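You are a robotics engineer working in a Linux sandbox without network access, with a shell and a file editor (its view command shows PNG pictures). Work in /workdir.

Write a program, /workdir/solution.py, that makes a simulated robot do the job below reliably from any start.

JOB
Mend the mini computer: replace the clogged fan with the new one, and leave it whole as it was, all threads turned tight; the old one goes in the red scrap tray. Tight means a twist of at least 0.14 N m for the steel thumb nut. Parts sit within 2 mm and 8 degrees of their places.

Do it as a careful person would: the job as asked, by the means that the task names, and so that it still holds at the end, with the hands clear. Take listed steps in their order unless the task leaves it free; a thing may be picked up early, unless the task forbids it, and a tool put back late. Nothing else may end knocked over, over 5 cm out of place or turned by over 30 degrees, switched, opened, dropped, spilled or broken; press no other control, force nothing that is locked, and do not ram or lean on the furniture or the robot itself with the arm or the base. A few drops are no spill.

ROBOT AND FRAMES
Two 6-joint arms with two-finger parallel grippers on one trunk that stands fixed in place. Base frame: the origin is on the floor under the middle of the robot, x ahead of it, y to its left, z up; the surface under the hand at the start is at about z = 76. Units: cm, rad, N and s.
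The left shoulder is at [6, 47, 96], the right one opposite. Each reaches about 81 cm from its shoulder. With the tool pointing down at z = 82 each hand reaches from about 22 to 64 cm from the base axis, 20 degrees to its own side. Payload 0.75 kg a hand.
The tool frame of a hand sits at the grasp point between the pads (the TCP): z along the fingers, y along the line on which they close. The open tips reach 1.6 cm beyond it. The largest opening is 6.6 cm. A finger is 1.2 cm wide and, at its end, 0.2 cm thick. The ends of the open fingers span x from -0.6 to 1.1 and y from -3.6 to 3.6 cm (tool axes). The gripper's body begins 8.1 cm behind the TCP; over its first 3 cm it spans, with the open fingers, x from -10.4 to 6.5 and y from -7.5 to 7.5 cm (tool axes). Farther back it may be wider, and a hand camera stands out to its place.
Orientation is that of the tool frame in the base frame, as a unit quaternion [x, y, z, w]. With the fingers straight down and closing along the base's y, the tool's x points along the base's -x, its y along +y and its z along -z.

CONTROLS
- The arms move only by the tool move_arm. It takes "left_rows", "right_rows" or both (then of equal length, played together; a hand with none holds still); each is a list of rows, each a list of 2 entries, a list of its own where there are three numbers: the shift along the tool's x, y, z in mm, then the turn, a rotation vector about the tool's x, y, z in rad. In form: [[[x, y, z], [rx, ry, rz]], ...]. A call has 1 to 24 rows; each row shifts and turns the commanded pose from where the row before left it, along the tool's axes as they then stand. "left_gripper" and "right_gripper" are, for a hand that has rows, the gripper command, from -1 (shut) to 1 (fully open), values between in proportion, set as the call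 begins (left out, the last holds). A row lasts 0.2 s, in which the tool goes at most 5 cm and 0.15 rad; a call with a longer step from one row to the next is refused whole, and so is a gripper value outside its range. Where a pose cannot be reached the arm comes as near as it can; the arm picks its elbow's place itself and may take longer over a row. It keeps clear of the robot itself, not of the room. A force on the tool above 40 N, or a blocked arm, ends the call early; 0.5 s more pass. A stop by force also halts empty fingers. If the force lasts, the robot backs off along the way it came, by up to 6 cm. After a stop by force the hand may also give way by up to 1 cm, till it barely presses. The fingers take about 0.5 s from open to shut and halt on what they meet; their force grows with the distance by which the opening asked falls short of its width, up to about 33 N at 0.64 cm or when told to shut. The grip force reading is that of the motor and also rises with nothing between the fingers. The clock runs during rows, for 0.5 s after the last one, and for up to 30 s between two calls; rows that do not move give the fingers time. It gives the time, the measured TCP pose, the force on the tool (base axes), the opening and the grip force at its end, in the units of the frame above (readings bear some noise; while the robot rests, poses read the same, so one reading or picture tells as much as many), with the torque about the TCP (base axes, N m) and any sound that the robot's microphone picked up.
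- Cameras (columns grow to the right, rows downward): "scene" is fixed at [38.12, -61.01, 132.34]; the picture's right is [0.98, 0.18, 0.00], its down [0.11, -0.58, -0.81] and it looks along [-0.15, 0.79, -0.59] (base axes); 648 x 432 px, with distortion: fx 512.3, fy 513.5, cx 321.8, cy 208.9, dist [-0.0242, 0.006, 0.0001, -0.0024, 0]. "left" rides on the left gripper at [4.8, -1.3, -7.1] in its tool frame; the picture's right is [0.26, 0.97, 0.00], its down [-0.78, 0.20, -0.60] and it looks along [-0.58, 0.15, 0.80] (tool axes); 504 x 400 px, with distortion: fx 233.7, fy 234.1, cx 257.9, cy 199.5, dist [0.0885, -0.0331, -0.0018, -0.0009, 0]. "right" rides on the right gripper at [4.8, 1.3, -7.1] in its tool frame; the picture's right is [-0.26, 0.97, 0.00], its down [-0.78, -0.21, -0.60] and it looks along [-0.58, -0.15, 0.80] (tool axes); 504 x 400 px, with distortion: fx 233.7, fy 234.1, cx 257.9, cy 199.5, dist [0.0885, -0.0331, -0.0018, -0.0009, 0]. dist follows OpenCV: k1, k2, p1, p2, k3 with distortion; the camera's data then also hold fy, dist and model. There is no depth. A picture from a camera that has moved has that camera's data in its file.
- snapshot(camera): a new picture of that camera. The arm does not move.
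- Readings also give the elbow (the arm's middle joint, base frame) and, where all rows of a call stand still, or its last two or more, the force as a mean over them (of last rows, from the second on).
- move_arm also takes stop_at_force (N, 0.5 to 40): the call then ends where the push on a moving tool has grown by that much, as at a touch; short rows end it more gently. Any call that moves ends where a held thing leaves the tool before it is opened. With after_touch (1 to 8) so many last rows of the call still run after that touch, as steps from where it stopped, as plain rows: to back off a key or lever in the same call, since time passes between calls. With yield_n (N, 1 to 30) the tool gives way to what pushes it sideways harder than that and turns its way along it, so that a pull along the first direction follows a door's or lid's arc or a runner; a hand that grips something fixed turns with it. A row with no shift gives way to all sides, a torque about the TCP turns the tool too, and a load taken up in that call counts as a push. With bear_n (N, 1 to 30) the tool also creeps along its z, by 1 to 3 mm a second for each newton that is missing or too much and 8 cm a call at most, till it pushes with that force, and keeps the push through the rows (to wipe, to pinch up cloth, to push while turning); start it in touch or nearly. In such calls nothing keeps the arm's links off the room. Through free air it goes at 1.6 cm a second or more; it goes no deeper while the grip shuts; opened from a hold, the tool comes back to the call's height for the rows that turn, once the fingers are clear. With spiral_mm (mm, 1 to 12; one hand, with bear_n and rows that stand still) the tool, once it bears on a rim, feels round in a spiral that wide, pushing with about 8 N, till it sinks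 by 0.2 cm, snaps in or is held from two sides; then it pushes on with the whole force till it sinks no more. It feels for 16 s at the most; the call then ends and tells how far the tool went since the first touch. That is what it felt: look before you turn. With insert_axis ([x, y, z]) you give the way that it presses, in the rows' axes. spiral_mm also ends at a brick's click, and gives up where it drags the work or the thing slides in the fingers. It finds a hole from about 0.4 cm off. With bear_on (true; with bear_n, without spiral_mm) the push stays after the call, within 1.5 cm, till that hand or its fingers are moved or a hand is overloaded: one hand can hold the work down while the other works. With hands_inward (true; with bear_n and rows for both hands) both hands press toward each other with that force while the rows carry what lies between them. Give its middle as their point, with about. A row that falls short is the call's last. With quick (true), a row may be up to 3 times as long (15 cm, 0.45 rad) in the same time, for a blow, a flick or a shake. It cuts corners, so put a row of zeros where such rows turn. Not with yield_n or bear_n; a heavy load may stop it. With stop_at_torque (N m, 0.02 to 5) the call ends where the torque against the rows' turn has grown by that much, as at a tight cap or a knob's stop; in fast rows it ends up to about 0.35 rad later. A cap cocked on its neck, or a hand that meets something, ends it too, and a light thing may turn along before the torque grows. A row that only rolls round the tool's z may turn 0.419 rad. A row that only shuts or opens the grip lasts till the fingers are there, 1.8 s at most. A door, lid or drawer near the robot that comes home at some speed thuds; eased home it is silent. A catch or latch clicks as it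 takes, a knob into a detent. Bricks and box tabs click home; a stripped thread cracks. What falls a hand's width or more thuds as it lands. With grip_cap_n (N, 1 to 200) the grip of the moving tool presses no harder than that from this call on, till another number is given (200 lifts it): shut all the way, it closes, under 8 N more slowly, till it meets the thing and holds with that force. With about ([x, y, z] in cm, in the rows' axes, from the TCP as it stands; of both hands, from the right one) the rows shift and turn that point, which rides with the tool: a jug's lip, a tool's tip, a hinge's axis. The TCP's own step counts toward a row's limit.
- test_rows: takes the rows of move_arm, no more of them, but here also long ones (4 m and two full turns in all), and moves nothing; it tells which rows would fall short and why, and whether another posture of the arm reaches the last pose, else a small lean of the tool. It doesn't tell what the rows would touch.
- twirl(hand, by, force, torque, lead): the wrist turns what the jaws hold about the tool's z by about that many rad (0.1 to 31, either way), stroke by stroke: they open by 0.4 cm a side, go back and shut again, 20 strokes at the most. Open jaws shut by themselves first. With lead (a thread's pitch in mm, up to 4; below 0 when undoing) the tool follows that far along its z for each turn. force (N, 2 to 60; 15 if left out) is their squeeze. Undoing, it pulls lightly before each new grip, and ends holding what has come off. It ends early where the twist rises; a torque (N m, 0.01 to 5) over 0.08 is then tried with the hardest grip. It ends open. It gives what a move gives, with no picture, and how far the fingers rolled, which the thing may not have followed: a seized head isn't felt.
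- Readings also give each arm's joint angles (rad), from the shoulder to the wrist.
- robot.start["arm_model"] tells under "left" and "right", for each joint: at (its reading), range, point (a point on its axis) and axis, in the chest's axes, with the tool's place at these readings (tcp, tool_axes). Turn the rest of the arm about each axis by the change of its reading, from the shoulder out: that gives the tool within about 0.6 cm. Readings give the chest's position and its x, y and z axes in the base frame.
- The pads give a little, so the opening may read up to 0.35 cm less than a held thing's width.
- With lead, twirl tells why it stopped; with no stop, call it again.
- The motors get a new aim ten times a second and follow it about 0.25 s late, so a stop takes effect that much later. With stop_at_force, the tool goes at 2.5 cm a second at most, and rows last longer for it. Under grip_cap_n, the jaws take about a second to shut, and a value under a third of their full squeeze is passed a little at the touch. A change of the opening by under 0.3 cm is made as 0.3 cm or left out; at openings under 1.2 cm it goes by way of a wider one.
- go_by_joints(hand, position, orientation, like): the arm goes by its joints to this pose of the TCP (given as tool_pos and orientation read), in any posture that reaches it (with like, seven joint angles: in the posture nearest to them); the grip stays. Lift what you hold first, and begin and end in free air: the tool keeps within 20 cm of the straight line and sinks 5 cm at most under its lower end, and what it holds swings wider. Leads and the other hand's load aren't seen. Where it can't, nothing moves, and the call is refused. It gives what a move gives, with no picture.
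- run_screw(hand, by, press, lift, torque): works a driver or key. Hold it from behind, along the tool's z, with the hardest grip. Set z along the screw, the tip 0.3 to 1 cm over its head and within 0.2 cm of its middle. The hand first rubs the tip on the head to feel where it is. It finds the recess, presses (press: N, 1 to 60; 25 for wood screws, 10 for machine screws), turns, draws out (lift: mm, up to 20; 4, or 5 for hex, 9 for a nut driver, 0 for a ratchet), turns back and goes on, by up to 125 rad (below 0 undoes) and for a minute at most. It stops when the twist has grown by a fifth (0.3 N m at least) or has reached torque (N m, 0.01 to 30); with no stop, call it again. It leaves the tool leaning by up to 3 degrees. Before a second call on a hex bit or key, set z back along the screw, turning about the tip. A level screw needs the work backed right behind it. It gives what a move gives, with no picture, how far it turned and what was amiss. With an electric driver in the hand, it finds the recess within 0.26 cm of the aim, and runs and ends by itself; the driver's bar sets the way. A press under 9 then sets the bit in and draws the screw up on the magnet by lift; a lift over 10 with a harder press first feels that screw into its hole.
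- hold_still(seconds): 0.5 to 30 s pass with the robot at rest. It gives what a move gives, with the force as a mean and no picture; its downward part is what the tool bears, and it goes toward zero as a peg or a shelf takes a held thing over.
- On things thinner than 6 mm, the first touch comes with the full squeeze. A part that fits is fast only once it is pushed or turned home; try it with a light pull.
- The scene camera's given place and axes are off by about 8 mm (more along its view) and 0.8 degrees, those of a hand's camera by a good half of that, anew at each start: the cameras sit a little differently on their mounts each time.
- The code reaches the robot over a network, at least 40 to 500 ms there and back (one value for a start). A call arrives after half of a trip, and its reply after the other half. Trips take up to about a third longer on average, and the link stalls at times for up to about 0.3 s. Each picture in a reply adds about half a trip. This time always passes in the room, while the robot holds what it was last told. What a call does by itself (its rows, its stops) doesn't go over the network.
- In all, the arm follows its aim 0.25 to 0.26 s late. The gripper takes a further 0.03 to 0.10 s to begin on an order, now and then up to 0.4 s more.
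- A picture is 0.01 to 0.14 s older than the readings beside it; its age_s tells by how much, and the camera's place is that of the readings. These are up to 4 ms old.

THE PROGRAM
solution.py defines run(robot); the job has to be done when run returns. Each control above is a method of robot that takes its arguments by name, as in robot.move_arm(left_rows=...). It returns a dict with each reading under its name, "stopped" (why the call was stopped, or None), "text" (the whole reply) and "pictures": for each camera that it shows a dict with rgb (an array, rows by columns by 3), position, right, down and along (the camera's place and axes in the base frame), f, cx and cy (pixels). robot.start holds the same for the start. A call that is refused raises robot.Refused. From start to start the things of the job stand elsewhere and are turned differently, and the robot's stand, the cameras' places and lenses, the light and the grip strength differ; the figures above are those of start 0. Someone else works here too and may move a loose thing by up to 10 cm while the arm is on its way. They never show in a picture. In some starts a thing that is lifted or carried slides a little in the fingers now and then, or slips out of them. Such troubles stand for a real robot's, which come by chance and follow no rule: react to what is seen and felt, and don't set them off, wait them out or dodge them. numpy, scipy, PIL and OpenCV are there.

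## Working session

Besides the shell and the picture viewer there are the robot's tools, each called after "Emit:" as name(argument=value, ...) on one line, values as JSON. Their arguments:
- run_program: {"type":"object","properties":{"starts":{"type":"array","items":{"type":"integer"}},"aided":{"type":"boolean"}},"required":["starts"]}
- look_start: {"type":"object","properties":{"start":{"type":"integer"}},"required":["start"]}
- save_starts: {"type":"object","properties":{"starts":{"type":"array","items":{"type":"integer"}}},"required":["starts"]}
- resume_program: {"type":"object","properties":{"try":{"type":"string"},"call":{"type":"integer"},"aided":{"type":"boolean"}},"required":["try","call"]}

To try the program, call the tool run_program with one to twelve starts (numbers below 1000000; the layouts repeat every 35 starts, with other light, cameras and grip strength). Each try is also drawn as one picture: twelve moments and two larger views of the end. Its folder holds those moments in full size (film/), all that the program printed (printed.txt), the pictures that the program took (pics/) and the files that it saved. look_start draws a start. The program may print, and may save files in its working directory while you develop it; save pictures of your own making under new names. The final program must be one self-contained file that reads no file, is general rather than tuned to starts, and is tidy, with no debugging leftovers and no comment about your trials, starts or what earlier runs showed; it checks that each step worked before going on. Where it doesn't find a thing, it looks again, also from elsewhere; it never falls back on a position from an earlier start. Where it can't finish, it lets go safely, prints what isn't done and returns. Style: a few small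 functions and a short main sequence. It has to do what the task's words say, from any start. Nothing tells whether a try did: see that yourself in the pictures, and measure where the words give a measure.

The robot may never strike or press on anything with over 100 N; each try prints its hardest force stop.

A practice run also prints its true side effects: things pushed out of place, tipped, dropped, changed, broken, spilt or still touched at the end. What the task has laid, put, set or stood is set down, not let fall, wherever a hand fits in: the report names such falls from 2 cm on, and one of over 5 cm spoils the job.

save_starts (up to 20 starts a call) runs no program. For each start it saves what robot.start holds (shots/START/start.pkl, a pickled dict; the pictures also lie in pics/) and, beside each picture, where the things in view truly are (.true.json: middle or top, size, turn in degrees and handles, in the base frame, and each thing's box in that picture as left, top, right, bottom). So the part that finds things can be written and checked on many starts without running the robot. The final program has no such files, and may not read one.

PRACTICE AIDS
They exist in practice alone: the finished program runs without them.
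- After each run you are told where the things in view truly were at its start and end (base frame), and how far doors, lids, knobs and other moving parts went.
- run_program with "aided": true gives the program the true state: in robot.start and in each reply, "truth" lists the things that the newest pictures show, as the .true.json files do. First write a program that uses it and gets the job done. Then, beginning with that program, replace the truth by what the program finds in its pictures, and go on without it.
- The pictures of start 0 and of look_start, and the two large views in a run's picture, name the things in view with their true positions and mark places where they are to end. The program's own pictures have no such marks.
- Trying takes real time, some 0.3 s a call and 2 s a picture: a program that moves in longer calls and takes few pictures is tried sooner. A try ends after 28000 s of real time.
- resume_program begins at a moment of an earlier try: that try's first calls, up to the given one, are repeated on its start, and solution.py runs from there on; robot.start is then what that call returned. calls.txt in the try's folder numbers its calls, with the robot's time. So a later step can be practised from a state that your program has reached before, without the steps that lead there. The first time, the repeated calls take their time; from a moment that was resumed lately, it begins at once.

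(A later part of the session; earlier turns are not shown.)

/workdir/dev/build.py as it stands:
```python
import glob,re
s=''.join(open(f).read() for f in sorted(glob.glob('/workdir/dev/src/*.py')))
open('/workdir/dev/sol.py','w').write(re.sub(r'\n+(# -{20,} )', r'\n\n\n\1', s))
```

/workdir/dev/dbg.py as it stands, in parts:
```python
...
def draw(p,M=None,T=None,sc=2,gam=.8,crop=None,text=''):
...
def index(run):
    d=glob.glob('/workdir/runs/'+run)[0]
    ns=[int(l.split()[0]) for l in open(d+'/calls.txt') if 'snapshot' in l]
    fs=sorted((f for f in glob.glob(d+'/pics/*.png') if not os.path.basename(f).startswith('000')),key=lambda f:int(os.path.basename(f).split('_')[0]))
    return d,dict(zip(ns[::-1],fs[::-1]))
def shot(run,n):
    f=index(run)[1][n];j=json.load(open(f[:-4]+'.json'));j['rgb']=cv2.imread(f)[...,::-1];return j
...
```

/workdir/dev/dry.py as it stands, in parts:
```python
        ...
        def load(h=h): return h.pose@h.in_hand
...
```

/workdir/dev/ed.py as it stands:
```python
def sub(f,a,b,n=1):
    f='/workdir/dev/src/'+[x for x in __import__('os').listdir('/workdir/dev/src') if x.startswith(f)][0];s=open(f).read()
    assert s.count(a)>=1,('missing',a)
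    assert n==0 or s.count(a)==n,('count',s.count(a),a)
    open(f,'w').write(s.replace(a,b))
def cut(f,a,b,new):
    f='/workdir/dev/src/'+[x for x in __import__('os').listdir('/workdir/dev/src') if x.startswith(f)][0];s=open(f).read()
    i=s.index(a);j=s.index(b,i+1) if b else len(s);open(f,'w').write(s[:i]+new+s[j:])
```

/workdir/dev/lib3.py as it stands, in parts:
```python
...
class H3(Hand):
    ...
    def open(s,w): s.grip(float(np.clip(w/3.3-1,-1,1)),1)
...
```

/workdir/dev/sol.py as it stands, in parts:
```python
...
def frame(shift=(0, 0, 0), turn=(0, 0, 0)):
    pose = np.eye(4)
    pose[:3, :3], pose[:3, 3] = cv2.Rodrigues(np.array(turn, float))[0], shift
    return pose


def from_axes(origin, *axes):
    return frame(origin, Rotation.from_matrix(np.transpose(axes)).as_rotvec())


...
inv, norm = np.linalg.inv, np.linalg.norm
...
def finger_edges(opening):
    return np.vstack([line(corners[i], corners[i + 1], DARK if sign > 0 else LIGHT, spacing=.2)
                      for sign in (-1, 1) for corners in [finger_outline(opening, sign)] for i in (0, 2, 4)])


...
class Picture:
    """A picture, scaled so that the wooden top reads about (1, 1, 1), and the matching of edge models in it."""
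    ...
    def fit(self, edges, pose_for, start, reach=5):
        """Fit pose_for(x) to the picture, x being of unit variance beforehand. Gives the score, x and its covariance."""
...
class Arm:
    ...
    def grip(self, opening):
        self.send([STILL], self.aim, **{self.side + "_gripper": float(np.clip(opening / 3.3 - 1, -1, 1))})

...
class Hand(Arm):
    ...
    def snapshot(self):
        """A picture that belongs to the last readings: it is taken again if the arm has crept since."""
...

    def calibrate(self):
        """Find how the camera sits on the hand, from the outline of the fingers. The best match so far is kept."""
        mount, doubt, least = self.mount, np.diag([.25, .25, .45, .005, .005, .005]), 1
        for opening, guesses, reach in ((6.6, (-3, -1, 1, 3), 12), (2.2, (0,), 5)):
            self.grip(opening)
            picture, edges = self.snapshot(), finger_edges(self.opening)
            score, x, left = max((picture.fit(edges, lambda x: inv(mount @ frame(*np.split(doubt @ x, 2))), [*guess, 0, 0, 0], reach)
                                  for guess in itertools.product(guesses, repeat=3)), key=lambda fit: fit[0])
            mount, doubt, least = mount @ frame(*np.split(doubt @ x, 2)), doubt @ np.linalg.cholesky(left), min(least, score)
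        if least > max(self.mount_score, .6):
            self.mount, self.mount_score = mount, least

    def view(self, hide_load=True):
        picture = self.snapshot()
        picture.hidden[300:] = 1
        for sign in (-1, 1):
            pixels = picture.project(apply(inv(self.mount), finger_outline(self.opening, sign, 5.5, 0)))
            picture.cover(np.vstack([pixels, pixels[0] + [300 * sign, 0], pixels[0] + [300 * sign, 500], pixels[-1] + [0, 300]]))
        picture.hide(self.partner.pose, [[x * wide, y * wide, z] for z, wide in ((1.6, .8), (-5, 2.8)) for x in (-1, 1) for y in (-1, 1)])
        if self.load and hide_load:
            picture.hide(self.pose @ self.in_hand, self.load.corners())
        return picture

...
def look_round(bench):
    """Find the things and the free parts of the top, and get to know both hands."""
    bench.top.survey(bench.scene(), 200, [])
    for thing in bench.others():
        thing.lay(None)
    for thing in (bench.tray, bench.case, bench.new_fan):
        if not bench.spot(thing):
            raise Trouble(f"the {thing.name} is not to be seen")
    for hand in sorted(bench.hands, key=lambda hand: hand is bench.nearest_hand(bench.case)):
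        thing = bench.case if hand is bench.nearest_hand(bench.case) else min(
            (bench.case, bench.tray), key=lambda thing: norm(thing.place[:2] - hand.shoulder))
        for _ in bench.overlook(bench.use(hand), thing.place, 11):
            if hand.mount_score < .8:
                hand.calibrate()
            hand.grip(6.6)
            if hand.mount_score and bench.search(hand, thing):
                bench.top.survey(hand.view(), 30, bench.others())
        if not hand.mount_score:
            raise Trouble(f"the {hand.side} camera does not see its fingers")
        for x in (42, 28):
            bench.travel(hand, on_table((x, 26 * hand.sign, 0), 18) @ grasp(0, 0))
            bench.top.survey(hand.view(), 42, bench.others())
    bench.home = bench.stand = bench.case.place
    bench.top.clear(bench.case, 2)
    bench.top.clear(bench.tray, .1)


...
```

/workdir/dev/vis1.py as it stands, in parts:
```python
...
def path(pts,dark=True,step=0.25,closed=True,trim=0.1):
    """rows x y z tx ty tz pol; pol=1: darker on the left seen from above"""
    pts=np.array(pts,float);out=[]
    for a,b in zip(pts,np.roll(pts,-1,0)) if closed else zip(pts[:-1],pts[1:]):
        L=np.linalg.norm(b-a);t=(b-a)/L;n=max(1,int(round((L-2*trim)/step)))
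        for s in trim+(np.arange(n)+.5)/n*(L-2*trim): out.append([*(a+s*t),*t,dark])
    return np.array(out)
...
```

```bash
cd /workdir/dev; cat > t3.py <<'E'
from dbg import *
from multiprocessing import Pool
cv2.setNumThreads(1)
def nominal(s): return from_axes([4.8, -1.27 * s, -7.06], [.2562 * s, .9666, 0], [-.7758, .2055 * s, -.5966], [-.5767, .1532 * s, .8025])
def pairs():
    out=[('075_start574','left',a,b) for a,b in ((9,11),(15,17),(22,24))]
    for d in sorted(glob.glob('/workdir/runs/0[567]*/log.txt')):
        run=d.split('/')[-2]
        if not os.path.exists(d[:-7]+'ck/0.pkl'): continue
        for l in open(d):
            w=l.split()
            if len(w)>3 and w[2]=='calibrate':
                ix=index(run)[1];n=int(w[0]);a=max([k for k in ix if k<n-1 and k+1 not in ix] or [0])
                if n in ix and a in ix and w[3] in ix[n] and w[3] in ix[a]: out.append((run,w[3],a,n))
    return out
def cal(job):
    run,side,a,b=job
    M0=nominal(1 if side=='left' else -1)
    views=[(Picture(shot(run,n)),finger_edges(o)) for n,o in ((a,6.6),(b,2.2))]
    res=[]
    for guess in itertools.product((-3,-1,1,3),repeat=3):
        mount,doubt,sc=M0,np.diag([.25, .25, .45, .005, .005, .005]),[]
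        for (p,e),st,reach in zip(views,([*guess,0,0,0],np.zeros(6)),(12,5)):
            s,x,left=p.fit(e,lambda x: inv(mount @ frame(*np.split(doubt @ x, 2))),st,reach)
            mount,doubt=mount @ frame(*np.split(doubt @ x, 2)), doubt @ np.linalg.cholesky(left);sc.append(s)
        res.append((*sc,*(inv(M0)@mount)[:3,3]))
    return np.array(res)
if __name__=='__main__':
    J=pairs();print(len(J))
    R=Pool(os.cpu_count()).map(cal,J);pickle.dump((J,R),open('cal.pkl','wb'))
E
nproc; time OMP_NUM_THREADS=1 OPENBLAS_NUM_THREADS=1 python t3.py; cat > t4.py <<'E'
from dbg import *
J,R=pickle.load(open('cal.pkl','rb'))
new=[];
for j,r in zip(J,R):
    o=r[r[:,0].argmax()];n=r[r[:,:2].min(1).argmax()];new.append(n)
    near=norm(r[:,2:]-n[2:],axis=1)<.12
    riv=r[~near,:2].min(1).max() if (~near).any() else 0
    if norm(o[2:]-n[2:])>.06 or n[:2].min()<.72 or near.sum()<4 or riv>n[:2].min()-.1: print(*j,o[:2],n,near.sum(),'rival %.2f'%riv)
new=np.array(new);print(new.mean(0),new.std(0),np.abs(new).max(0))
E
python t4.py
```

```text
2
294
075_start574 left 9 11 [0.82 0.08] [ 0.71  0.85 -0.6   0.15 -1.08] 9 rival 0.45
075_start574 left 15 17 [0.83 0.07] [ 0.71  0.85 -0.6   0.14 -1.08] 8 rival 0.54
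075_start574 left 22 24 [0.84 0.07] [ 0.71  0.96 -0.61  0.15 -1.09] 9 rival 0.32
052_start16 right 14 16 [0.87 0.62] [ 0.87  0.62 -0.34 -0.36 -0.12] 15 rival 0.34
052_start16 right 23 25 [0.86 0.63] [ 0.86  0.63 -0.32 -0.35 -0.13] 16 rival 0.49
052_start16 left 36 38 [0.84 0.67] [ 0.84  0.67 -0.19  0.51  0.61] 10 rival 0.40
052_start16 left 44 46 [0.81 0.71] [ 0.8   0.71 -0.19  0.51  0.61] 13 rival 0.45
052_start25 right 14 16 [0.81 0.6 ] [ 0.81  0.6  -0.09  0.11  0.44] 11 rival 0.24
052_start29 right 6 8 [0.83 0.67] [ 0.83  0.67 -0.29 -0.21  0.2 ] 17 rival 0.33
052_start31 right 14 16 [0.97 0.69] [ 0.96  0.69 -0.46  0.46  0.45] 10 rival 0.43
052_start33 left 28 30 [0.95 0.71] [ 0.94  0.72  0.01 -0.37 -0.38] 24 rival 0.37
055_start36 left 28 30 [0.9  0.63] [ 0.9   0.63 -0.38  0.2   0.03] 16 rival 0.26
055_start41 right 23 25 [0.95 0.49] [0.95 0.5  0.13 0.47 0.69] 9 rival 0.39
055_start51 left 28 30 [0.96 0.68] [ 0.96  0.69 -0.34  0.3   0.24] 13 rival 0.39
055_start53 right 14 16 [0.9  0.72] [ 0.9   0.72  0.15 -0.19  0.27] 18 rival 0.33
055_start53 right 23 25 [0.87 0.62] [ 0.65  0.65  0.14 -0.19  0.29] 20 rival 0.22
055_start65 left 28 30 [0.96 0.72] [ 0.95  0.72  0.24 -0.02 -0.45] 21 rival 0.46
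056_start38 right 15 17 [0.85 0.75] [ 0.85  0.75  0.04  0.32 -0.21] 17 rival 0.65
056_start38 left 37 39 [0.93 0.68] [ 0.93  0.68 -0.09 -0.3   0.65] 19 rival 0.32
056_start42 right 32 34 [0.97 0.61] [0.97 0.62 0.26 0.46 0.76] 12 rival 0.43
056_start44 right 17 19 [0.81 0.48] [ 0.8   0.48  0.12 -0.22  0.1 ] 16 rival 0.40
056_start44 right 26 28 [0.67 0.58] [ 0.65  0.58  0.12 -0.25  0.14] 8 rival 0.49
056_start47 left 31 33 [0.95 0.6 ] [ 0.95  0.6   0.16 -0.    0.87] 9 rival 0.31
056_start48 right 17 19 [0.96 0.71] [ 0.96  0.72 -0.04  0.1  -0.03] 36 rival 0.23
056_start48 right 26 28 [0.89 0.51] [ 0.68  0.54 -0.04  0.08  0.02] 29 rival 0.24
056_start52 left 34 36 [0.96 0.6 ] [ 0.69  0.65 -0.12  0.22 -0.24] 15 rival 0.63
060_start57 left 39 41 [0.89 0.61] [ 0.89  0.61 -0.01 -0.02  0.47] 27 rival 0.49
060_start58 left 9 11 [0.69 0.68] [0.69 0.77 0.42 0.39 0.1 ] 17 rival 0.34
060_start58 left 17 19 [0.64 0.43] [ 0.63  0.62  0.4   0.46 -0.1 ] 6 rival 0.61
060_start63 right 32 34 [0.71 0.69] [ 0.71  0.71 -0.28 -0.13  0.36] 13 rival 0.29
060_start63 right 40 42 [0.69 0.77] [ 0.69  0.77 -0.32 -0.16  0.35] 10 rival 0.32
060_start64 right 17 19 [0.65 0.69] [ 0.65  0.69 -0.1   0.32 -0.28] 9 rival 0.29
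060_start64 right 26 28 [0.8  0.65] [ 0.79  0.65 -0.09  0.36 -0.36] 11 rival 0.26
060_start70 left 31 33 [0.95 0.64] [0.95 0.64 0.16 0.19 0.53] 16 rival 0.45
060_start71 left 31 33 [0.87 0.68] [ 0.87  0.69  0.56 -0.07 -0.72] 11 rival 0.34
060_start72 left 31 33 [0.98 0.7 ] [ 0.98  0.7  -0.05 -0.11  0.07] 20 rival 0.49
061_start76 right 17 19 [0.7  0.63] [ 0.64  0.76 -0.06  0.04 -0.51] 17 rival 0.64
061_start76 right 25 27 [0.68 0.55] [ 0.68  0.58 -0.04  0.1  -0.56] 10 rival 0.38
061_start76 right 34 36 [0.64 0.61] [ 0.64  0.61 -0.05  0.02 -0.47] 14 rival 0.35
061_start78 right 26 28 [0.73 0.43] [ 0.73  0.43  0.17  0.1  -0.68] 12 rival 0.24
061_start78 left 47 49 [0.79 0.06] [ 0.72  0.92 -0.49 -0.28 -0.18] 19 rival 0.31
061_start82 left 31 33 [0.96 0.67] [ 0.96  0.67 -0.15 -0.15  0.21] 20 rival 0.35
061_start83 left 31 33 [0.7  0.69] [ 0.7   0.7  -0.48  0.27  0.38] 15 rival 0.29
061_start83 left 39 41 [0.69 0.65] [ 0.69  0.65 -0.49  0.27  0.39] 13 rival 0.35
061_start83 left 48 50 [0.7  0.69] [ 0.69  0.7  -0.48  0.27  0.38] 14 rival 0.33
062_start86 right 9 11 [0.87 0.66] [ 0.87  0.66 -0.41  0.34  0.94] 10 rival 0.24
062_start86 left 31 33 [0.95 0.64] [ 0.95  0.66  0.04  0.17 -0.07] 24 rival 0.45
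062_start87 right 9 11 [0.96 0.69] [0.71 0.74 0.08 0.42 0.29] 15 rival 0.27
062_start87 right 17 19 [0.94 0.68] [0.94 0.68 0.07 0.41 0.29] 14 rival 0.26
062_start87 left 39 41 [0.9  0.65] [ 0.9   0.65 -0.08 -0.13 -0.95] 17 rival 0.26
062_start90 left 31 33 [0.93 0.67] [ 0.93  0.67  0.06 -0.15  0.64] 19 rival 0.27
062_start92 left 31 33 [0.81 0.68] [ 0.81  0.68  0.07 -0.03 -0.08] 24 rival 0.25
062_start94 right 17 19 [0.88 0.64] [ 0.88  0.64  0.2   0.13 -0.94] 10 rival 0.38
062_start94 right 26 28 [0.81 0.56] [ 0.81  0.56  0.19  0.14 -1.01] 8 rival 0.26
067_start102 right 22 24 [0.85 0.68] [0.84 0.69 0.17 0.37 0.58] 12 rival 0.43
067_start103 right 9 11 [0.85 0.63] [ 0.84  0.63 -0.01 -0.3   0.1 ] 19 rival 0.54
067_start103 right 17 19 [0.87 0.71] [ 0.86  0.71  0.   -0.3   0.1 ] 21 rival 0.59
067_start103 right 26 28 [0.76 0.57] [ 0.76  0.57  0.   -0.28  0.04] 18 rival 0.28
067_start106 left 31 33 [0.67 0.84] [ 0.67  0.84 -0.45 -0.2   0.55] 11 rival 0.59
071_start147 left 9 11 [0.7  0.44] [ 0.67  0.86 -0.21 -0.07  0.29] 16 rival 0.43
071_start147 left 15 17 [0.71 0.04] [ 0.71  0.77 -0.2  -0.06  0.26] 30 rival 0.28
071_start147 left 22 24 [0.72 0.29] [ 0.69  0.61 -0.14 -0.1   0.4 ] 2 rival 0.49
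071_start147 left 34 36 [0.68 0.4 ] [ 0.64  0.85 -0.2  -0.07  0.29] 19 rival 0.36
071_start147 left 40 42 [0.71 0.91] [ 0.71  0.91 -0.21 -0.07  0.28] 30 rival 0.23
071_start147 left 49 51 [0.71 0.33] [ 0.68  0.7  -0.18 -0.08  0.35] 15 rival 0.44
071_start147 right 63 65 [0.96 0.7 ] [ 0.96  0.7  -0.16 -0.16 -0.6 ] 17 rival 0.55
071_start148 left 31 33 [0.93 0.67] [ 0.93  0.68  0.32  0.48 -0.53] 9 rival 0.58
071_start155 right 17 19 [0.92 0.71] [ 0.92  0.71  0.08 -0.48  0.37] 21 rival 0.53
071_start161 right 17 19 [0.72 0.67] [ 0.72  0.67 -0.29  0.03 -0.12] 18 rival 0.47
072_start290 right 9 11 [0.95 0.7 ] [ 0.95  0.7   0.32  0.5  -0.36] 11 rival 0.37
072_start290 left 31 33 [0.96 0.69] [ 0.96  0.7  -0.29  0.1   0.03] 19 rival 0.41
072_start325 left 34 36 [0.95 0.69] [ 0.95  0.69  0.72 -0.25 -0.72] 9 rival 0.36
[ 0.89  0.79 -0.02  0.04  0.  ] [0.09 0.09 0.27 0.26 0.52] [0.99 0.96 0.98 0.88 1.48]
real	1m58.094s
user	3m27.568s
sys	0m1.338s
```

```bash
cd /workdir/dev; cat > t5.py <<'E'
from t3 import *
J,R=pickle.load(open('cal.pkl','rb'))
ims=[]
for key in (('075_start574',9),('071_start147',40),('061_start83',31),('061_start76',34),('056_start42',32),('056_start47',31)):
    j=[j for j in J if (j[0],j[2])==key][0];r=R[J.index(j)];guess=list(itertools.product((-3,-1,1,3),repeat=3))[r[:,:2].min(1).argmax()]
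    run,side,a,b=j
    mount,doubt=nominal(1 if side=='left' else -1),np.diag([.25, .25, .45, .005, .005, .005])
    for n,o,st,reach in ((a,6.6,[*guess,0,0,0],12),(b,2.2,np.zeros(6),5)):
        p,e=Picture(shot(run,n)),finger_edges(o)
        s,x,left=p.fit(e,lambda x: inv(mount @ frame(*np.split(doubt @ x, 2))),st,reach)
        mount,doubt=mount @ frame(*np.split(doubt @ x, 2)), doubt @ np.linalg.cholesky(left)
        im=draw(p,e,inv(mount),sc=3,gam=.6)[360:800,300:1250] if o>5 else draw(p,e,inv(mount),sc=3,gam=.6)[360:800,500:1050]
        cv2.putText(im,'%s %.2f'%(run,s),(4,16),0,.55,(0,0,255),2);ims.append(im)
cv2.imwrite('o.png',np.vstack([np.hstack(ims[i:i+2]) for i in (0,2,4,8)]))
E
python t5.py
```

```text
(no output)
```

View /workdir/dev/o.png

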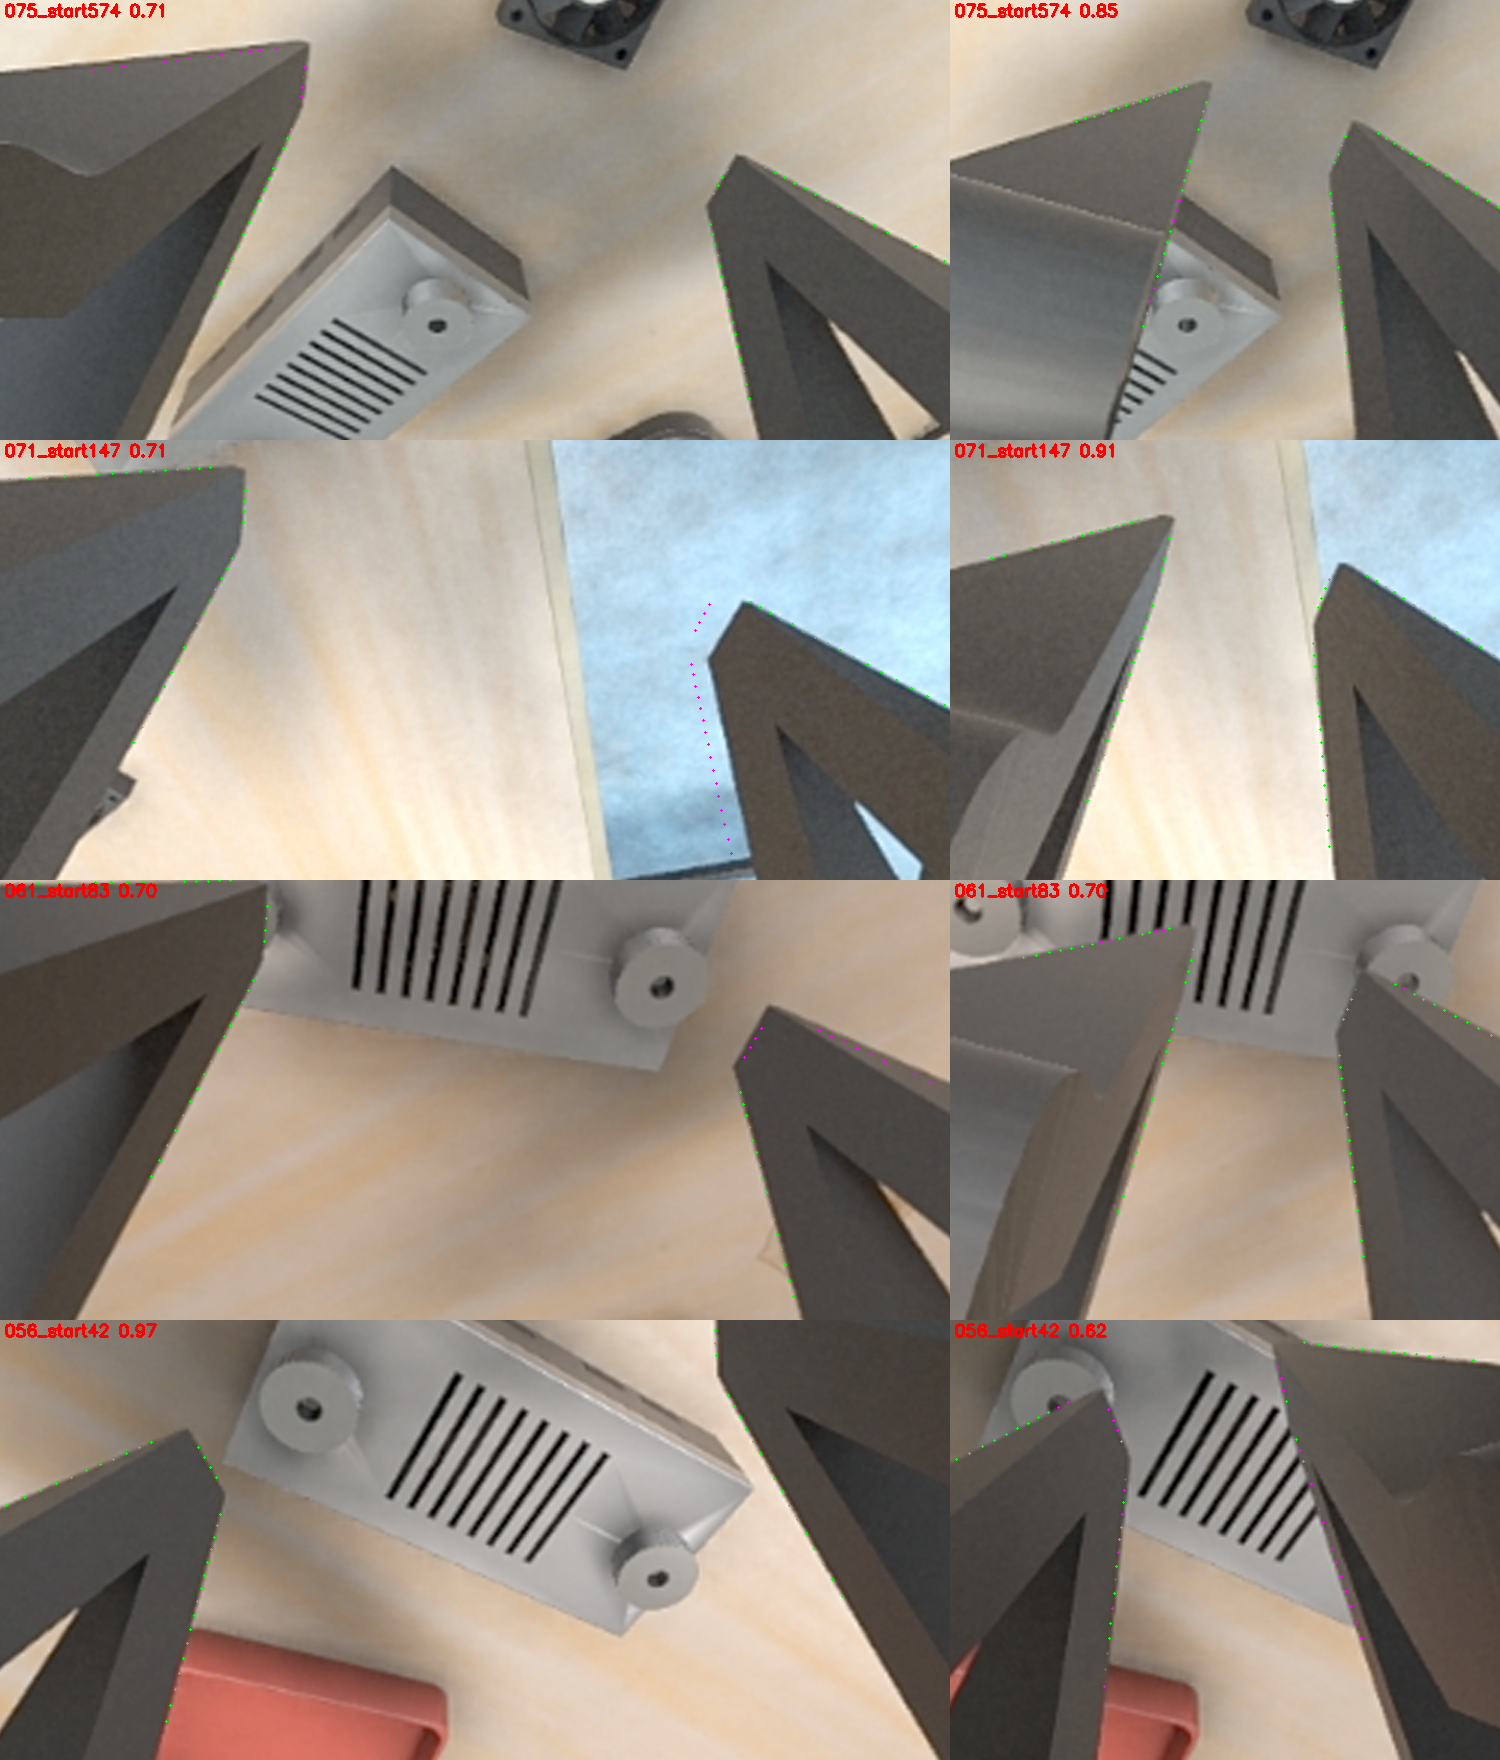

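```bash
cd /workdir/dev; cat > t6.py <<'E'
from t3 import *
J,R=pickle.load(open('cal.pkl','rb'))
for key in (('075_start574',15),('071_start147',40),('061_start83',31),('061_start76',34),('060_start63',32),('060_start64',17),('067_start106',31),('060_start58',9),('071_start161',17)):
    j=[j for j in J if (j[0],j[2])==key][0];run,side,a,b=j
    M0=nominal(1 if side=='left' else -1)
    p,q=Picture(shot(run,a)),Picture(shot(run,b))
    for doubt in (np.diag([.25, .25, .45, .005, .005, .005]),np.diag([.5, .5, .9, .005, .005, .005]),np.diag([.5, .5, .9, .02, .02, .02])):
        best=[]
        for g in itertools.product((-2,-1,0,1,2),repeat=3):
            g=np.r_[np.array(g)*[.4,.4,.7]/np.diag(doubt)[:3],0,0,0]
            s,x,left=p.fit(finger_edges(6.6),lambda x: inv(M0 @ frame(*np.split(doubt @ x, 2))),g,8)
            if s<.6: continue
            m,d=M0@frame(*np.split(doubt@x,2)),doubt@np.linalg.cholesky(left)
            s2,x2,_=q.fit(finger_edges(2.2),lambda x: inv(m @ frame(*np.split(d @ x, 2))),np.zeros(6),5)
            best.append((s+s2,s,s2,*(doubt@x+d@x2)*[1,1,1,57,57,57]))
        print(run,side,np.array(max(best)[1:]))
E
OMP_NUM_THREADS=1 python t6.py; grep -B3 -m2 calibrate /workdir/runs/071_start147/log.txt
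```

```text
075_start574 left [ 0.71  0.84 -0.6   0.14 -1.07 -0.03 -0.09 -0.2 ]
075_start574 left [ 0.75  0.87 -0.62  0.16 -1.09  0.01 -0.01 -0.25]
075_start574 left [ 0.98  0.87 -0.65  0.15 -1.1  -0.13  0.12 -0.59]
071_start147 left [ 0.71  0.93 -0.21 -0.07  0.28  0.01  0.21 -0.54]
071_start147 left [ 0.69  0.78 -0.21 -0.05  0.29  0.01  0.14 -0.38]
071_start147 left [ 0.93  0.98 -0.25 -0.09  0.32 -0.08  0.35 -0.69]
061_start83 left [ 0.6   0.81 -0.47  0.29  0.37 -0.06 -0.26  0.46]
061_start83 left [ 0.67  0.84 -0.49  0.31  0.34 -0.03 -0.2   0.58]
061_start83 left [ 0.98  0.84 -0.43  0.32  0.35  0.05 -0.52  0.63]
061_start76 right [ 0.64  0.61 -0.05  0.02 -0.47 -0.01 -0.02  0.14]
061_start76 right [ 0.65  0.62 -0.06  0.03 -0.49 -0.01 -0.    0.16]
061_start76 right [ 0.9   0.69 -0.05  0.09 -0.54  0.15  0.06  0.71]
060_start63 right [ 0.64  0.95 -0.28 -0.15  0.37  0.09 -0.14  0.53]
060_start63 right [ 0.63  0.92 -0.28 -0.16  0.38  0.01 -0.16  0.49]
060_start63 right [ 0.93  0.95 -0.25 -0.16  0.39  0.01 -0.33  0.61]
060_start64 right [ 0.65  0.69 -0.1   0.32 -0.28 -0.1   0.03 -0.21]
060_start64 right [ 0.67  0.69 -0.1   0.33 -0.29 -0.07  0.05 -0.22]
060_start64 right [ 0.76  0.7  -0.11  0.32 -0.29 -0.18  0.09 -0.38]
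067_start106 left [ 0.66  0.84 -0.45 -0.2   0.55  0.1  -0.05 -0.32]
067_start106 left [ 0.79  0.86 -0.46 -0.2   0.55  0.09  0.01 -0.35]
067_start106 left [ 0.88  0.87 -0.46 -0.19  0.56  0.22 -0.03 -0.46]
060_start58 left [ 0.67  0.79  0.41  0.41  0.07 -0.11  0.09  0.34]
060_start58 left [ 0.78  0.8   0.43  0.41  0.09 -0.04  0.01  0.3 ]
060_start58 left [0.97 0.84 0.38 0.44 0.08 0.11 0.33 0.63]
071_start161 right [ 0.68  0.77 -0.3   0.   -0.03  0.15 -0.16  0.52]
071_start161 right [ 0.71  0.65 -0.3   0.03 -0.13  0.02 -0.07  0.21]
071_start161 right [ 0.97  0.8  -0.24  0.04 -0.09  0.29 -0.38  0.57]
   6    6.1 rest  right
   8   16.1   grip left 6.6 6.59
  10   17.7   grip left 2.2 2.22
  11   17.7 calibrate left 0 [ 4.8  -1.27 -7.06]
  12   19.4 grip left 6.6 6.59
  14   24.9   grip left 6.6 6.59
  16   26.6   grip left 2.2 2.19
  17   26.6 calibrate left 0 [ 4.8  -1.27 -7.06]
```

```bash
cd /workdir/dev; cp cal.pkl cal0.pkl; sed -i 's/np.diag(\[.25, .25, .45, .005, .005, .005\]),\[\]/np.diag([.25, .25, .45, .005, .005, float(os.environ["RL"])]),[]/' t3.py; for r in .02; do RL=$r OMP_NUM_THREADS=1 OPENBLAS_NUM_THREADS=1 python t3.py; cp cal.pkl cal$r.pkl; done;  cat > t4.py <<'E'
from dbg import *
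import collections
for f in sys.argv[1:]:
    J,R=pickle.load(open(f,'rb'))
    new=[];by=collections.defaultdict(list);few=0
    for j,r in zip(J,R):
        n=r[r[:,:2].min(1).argmax()];new.append(n);by[j[:2]].append(n)
        few+=(norm(r[:,2:]-n[2:],axis=1)<.12).sum()<4
    new=np.array(new);print(f,new.mean(0),'first <.8:',(new[:,0]<.8).sum(),'least<.6:',(new[:,:2].min(1)<.6).sum(),'few',few)
    sp=[(np.ptp(np.array(v)[:,2:],axis=0).max(),k,np.array(v)[:,:2].min(1)) for k,v in by.items() if len(v)>1]
    print(np.median([s[0] for s in sp]),*sorted(sp,key=lambda s:-s[0])[:4],sep='\n')
    print('best per hand',np.sort([np.array(v)[:,:2].min(1).max() for v in by.values()])[:12])
E
python t4.py cal0.pkl cal.02.pkl
```

```text
294
cal0.pkl [ 0.89  0.79 -0.02  0.04  0.  ] first <.8: 43 least<.6: 9 few 1
0.013530916417061944
(np.float64(0.19560458276510673), ('060_start58', 'left'), array([0.69, 0.62]))
(np.float64(0.1398707344320993), ('071_start147', 'left'), array([0.67, 0.71, 0.61, 0.64, 0.71, 0.68]))
(np.float64(0.08400190889213377), ('061_start76', 'right'), array([0.64, 0.58, 0.61]))
(np.float64(0.08200557790950747), ('060_start64', 'right'), array([0.8 , 0.65, 0.65]))
best per hand [0.62 0.64 0.64 0.66 0.66 0.67 0.68 0.68 0.69 0.69 0.69 0.7 ]
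cal.02.pkl [ 0.91  0.8  -0.02  0.04  0.  ] first <.8: 24 least<.6: 7 few 2
0.011883162861797913
(np.float64(0.2517303824407655), ('056_start52', 'left'), array([0.63, 0.8 , 0.84]))
(np.float64(0.08846002897560012), ('061_start78', 'right'), array([0.78, 0.8 , 0.47]))
(np.float64(0.08400970251506834), ('060_start57', 'left'), array([0.75, 0.61]))
(np.float64(0.06573676919904692), ('060_start64', 'right'), array([0.86, 0.7 , 0.64]))
best per hand [0.66 0.67 0.67 0.67 0.68 0.69 0.69 0.69 0.7  0.7  0.71 0.71]
```

```bash
cd /workdir/dev; sed -i 's/itertools.product((-3,-1,1,3),repeat=3):/itertools.product((-3,-1,1,3),(-3,-1,1,3),(-3,-1,1,3),[0],[0],(-.6,.6)):/; s/(\[\*guess,0,0,0\],np.zeros(6))/(guess,np.zeros(6))/' t3.py; for r in .015; do RL=$r OMP_NUM_THREADS=1 OPENBLAS_NUM_THREADS=1 python t3.py; cp cal.pkl cal$r.pkl; done; python t4.py cal.015.pkl; python - <<'E'
from dbg import *
J,R=pickle.load(open('cal.015.pkl','rb'))
for j,r in zip(J,R):
    n=r[r[:,:2].min(1).argmax()];m=r[r[:,:2].sum(1).argmax()]
    if n[0]<.8 or j[0].startswith('075') or norm(n[2:]-m[2:])>.04: print(*j,n,m if norm(n[2:]-m[2:])>.02 else m[:2])
E
```

```text
294
cal.015.pkl [ 0.91  0.8  -0.02  0.04  0.  ] first <.8: 23 least<.6: 7 few 0
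0.014669929485279294
(np.float64(0.08583898327724171), ('061_start78', 'right'), array([0.78, 0.8 , 0.47]))
(np.float64(0.07355897795076771), ('056_start52', 'left'), array([0.65, 0.8 , 0.84]))
(np.float64(0.07054556067309292), ('055_start53', 'right'), array([0.82, 0.72, 0.65]))
(np.float64(0.06683480669143016), ('060_start64', 'right'), array([0.87, 0.7 , 0.64]))
best per hand [0.66 0.67 0.67 0.68 0.69 0.69 0.69 0.7  0.7  0.71 0.71 0.71]
075_start574 left 9 11 [ 0.97  0.87 -0.62  0.16 -1.09] [0.97 0.87]
075_start574 left 15 17 [ 0.97  0.86 -0.62  0.16 -1.09] [0.97 0.86]
075_start574 left 22 24 [ 0.96  0.97 -0.62  0.16 -1.1 ] [0.96 0.97]
052_start16 right 23 25 [ 0.66  0.65 -0.32 -0.35 -0.17] [ 0.86  0.63 -0.32 -0.35 -0.13]
052_start16 left 36 38 [ 0.74  0.67 -0.18  0.5   0.61] [0.94 0.65]
052_start25 right 14 16 [ 0.64  0.61 -0.09  0.1   0.44] [0.85 0.6 ]
052_start31 right 14 16 [ 0.7   0.69 -0.47  0.45  0.49] [ 0.97  0.69 -0.46  0.46  0.45]
052_start33 left 28 30 [ 0.78  0.73  0.01 -0.37 -0.38] [0.95 0.72]
055_start36 left 28 30 [ 0.64  0.63 -0.38  0.19  0.04] [0.9  0.63]
055_start53 right 23 25 [ 0.69  0.65  0.14 -0.19  0.31] [ 0.9   0.62  0.14 -0.18  0.27]
055_start67 left 28 30 [ 0.72  0.71 -0.11  0.04 -0.03] [0.9 0.7]
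056_start42 right 32 34 [0.7  0.67 0.24 0.49 0.71] [0.97 0.61 0.26 0.46 0.76]
056_start44 right 26 28 [ 0.76  0.58  0.13 -0.23  0.13] [0.77 0.57]
056_start48 right 26 28 [ 0.69  0.54 -0.03  0.09 -0.02] [ 0.9   0.52 -0.03  0.1  -0.05]
056_start52 left 34 36 [ 0.7   0.65 -0.12  0.22 -0.22] [ 0.96  0.61 -0.13  0.2  -0.17]
056_start52 left 42 44 [ 0.8   0.8  -0.13  0.22 -0.24] [0.8 0.8]
060_start64 right 17 19 [ 0.75  0.7  -0.1   0.33 -0.28] [0.75 0.7 ]
060_start70 left 31 33 [0.68 0.67 0.14 0.21 0.44] [0.96 0.64 0.16 0.19 0.53]
061_start78 right 26 28 [ 0.47  0.47  0.16  0.13 -0.74] [ 0.74  0.41  0.17  0.1  -0.69]
062_start86 left 31 33 [ 0.73  0.71  0.05  0.16 -0.06] [0.96 0.65]
062_start87 right 9 11 [0.71 0.77 0.08 0.42 0.27] [0.96 0.69 0.06 0.4  0.32]
062_start87 right 17 19 [0.77 0.69 0.06 0.4  0.29] [0.94 0.68]
062_start90 left 31 33 [ 0.74  0.69  0.07 -0.15  0.64] [0.94 0.66]
062_start96 left 43 45 [ 0.8   0.73 -0.31  0.39  0.72] [0.94 0.72]
067_start103 right 26 28 [ 0.58  0.57 -0.   -0.28  0.06] [0.82 0.56]
067_start99 left 39 41 [ 0.87  0.79 -0.12  0.03 -0.01] [ 0.94  0.76 -0.14  0.04 -0.07]
072_start290 left 31 33 [ 0.77  0.72 -0.28  0.1   0.03] [0.96 0.7 ]
```

```bash
cd /workdir/dev; python - <<'E'
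from dbg import *
import collections
J,R=pickle.load(open('cal.015.pkl','rb'))
t=[];rv=[];by=collections.defaultdict(list)
for j,r in zip(J,R):
    m=r[:,:2].mean(1);n=r[m.argmax()];t.append(m.max());far=norm(r[:,2:]-n[2:],axis=1)>.2
    rv.append(m[far].max());by[j[:2]].append((m.max(),*n[2:]))
t,rv=np.array(t),np.array(rv)
print(np.sort(t)[:15],np.percentile(t,[10,25,50,75]));print(np.sort(rv)[-15:],np.sort(t-rv)[:8])
print(np.sort([np.ptp(np.array(v)[:,1:],axis=0).max() for v in by.values()])[-8:], np.sort([max(v)[0] for v in by.values()])[:10])
E
python - <<'E'
from ed import *
cut('e','    def calibrate(self):','    def view(','''    def calibrate(self):
        """Find how the camera sits on the hand, from the outline of the fingers at two openings. The best match so far is kept."""
        views, first = [], self.mount
        for opening in (6.6, 2.2):
            self.grip(opening)
            views.append((self.snapshot(), finger_edges(self.opening)))
        for guess in itertools.product(*[(-3, -1, 1, 3)] * 3, [0], [0], (-.6, .6)):
            mount, doubt, mean = first, np.diag([.25, .25, .45, .005, .005, .015]), 0
            for (picture, edges), start, reach in zip(views, (guess, np.zeros(6)), (12, 5)):
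                score, x, left = picture.fit(edges, lambda x: inv(mount @ frame(*np.split(doubt @ x, 2))), start, reach)
                mount, doubt, mean = mount @ frame(*np.split(doubt @ x, 2)), doubt @ np.linalg.cholesky(left), mean + score / 2
            if mean > max(self.mount_score, .68):
                self.mount, self.mount_score = mount, mean

''')
sub('h','if hand.mount_score < .8:','if hand.mount_score < .85:')
E
python build.py; grep -n "mount_score" sol.py
```

```text
[0.58 0.67 0.69 0.69 0.69 0.71 0.72 0.73 0.73 0.74 0.74 0.75 0.75 0.76 0.76] [0.8  0.84 0.88 0.9 ]
[0.57 0.58 0.58 0.6  0.6  0.6  0.6  0.6  0.61 0.61 0.61 0.62 0.63 0.63 0.65] [0.16 0.17 0.19 0.2  0.21 0.22 0.22 0.22]
[0.04 0.05 0.05 0.06 0.06 0.07 0.07 0.07] [0.77 0.77 0.78 0.79 0.8  0.8  0.8  0.81 0.81 0.81]
532:        self.load, self.in_hand, self.partner, self.mount_score = None, None, None, 0
557:            if mean > max(self.mount_score, .68):
558:                self.mount, self.mount_score = mount, mean
1016:            if hand.mount_score < .85:
1019:            if hand.mount_score and bench.search(hand, thing):
1021:        if not hand.mount_score:
```

```bash
cd /workdir/dev; cp sol.py /workdir/solution.py; cp sol.py good_076.py; python -c "print([s%35 for s in range(584,596)])"
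```

```text
[24, 25, 26, 27, 28, 29, 30, 31, 32, 33, 34, 0]
```

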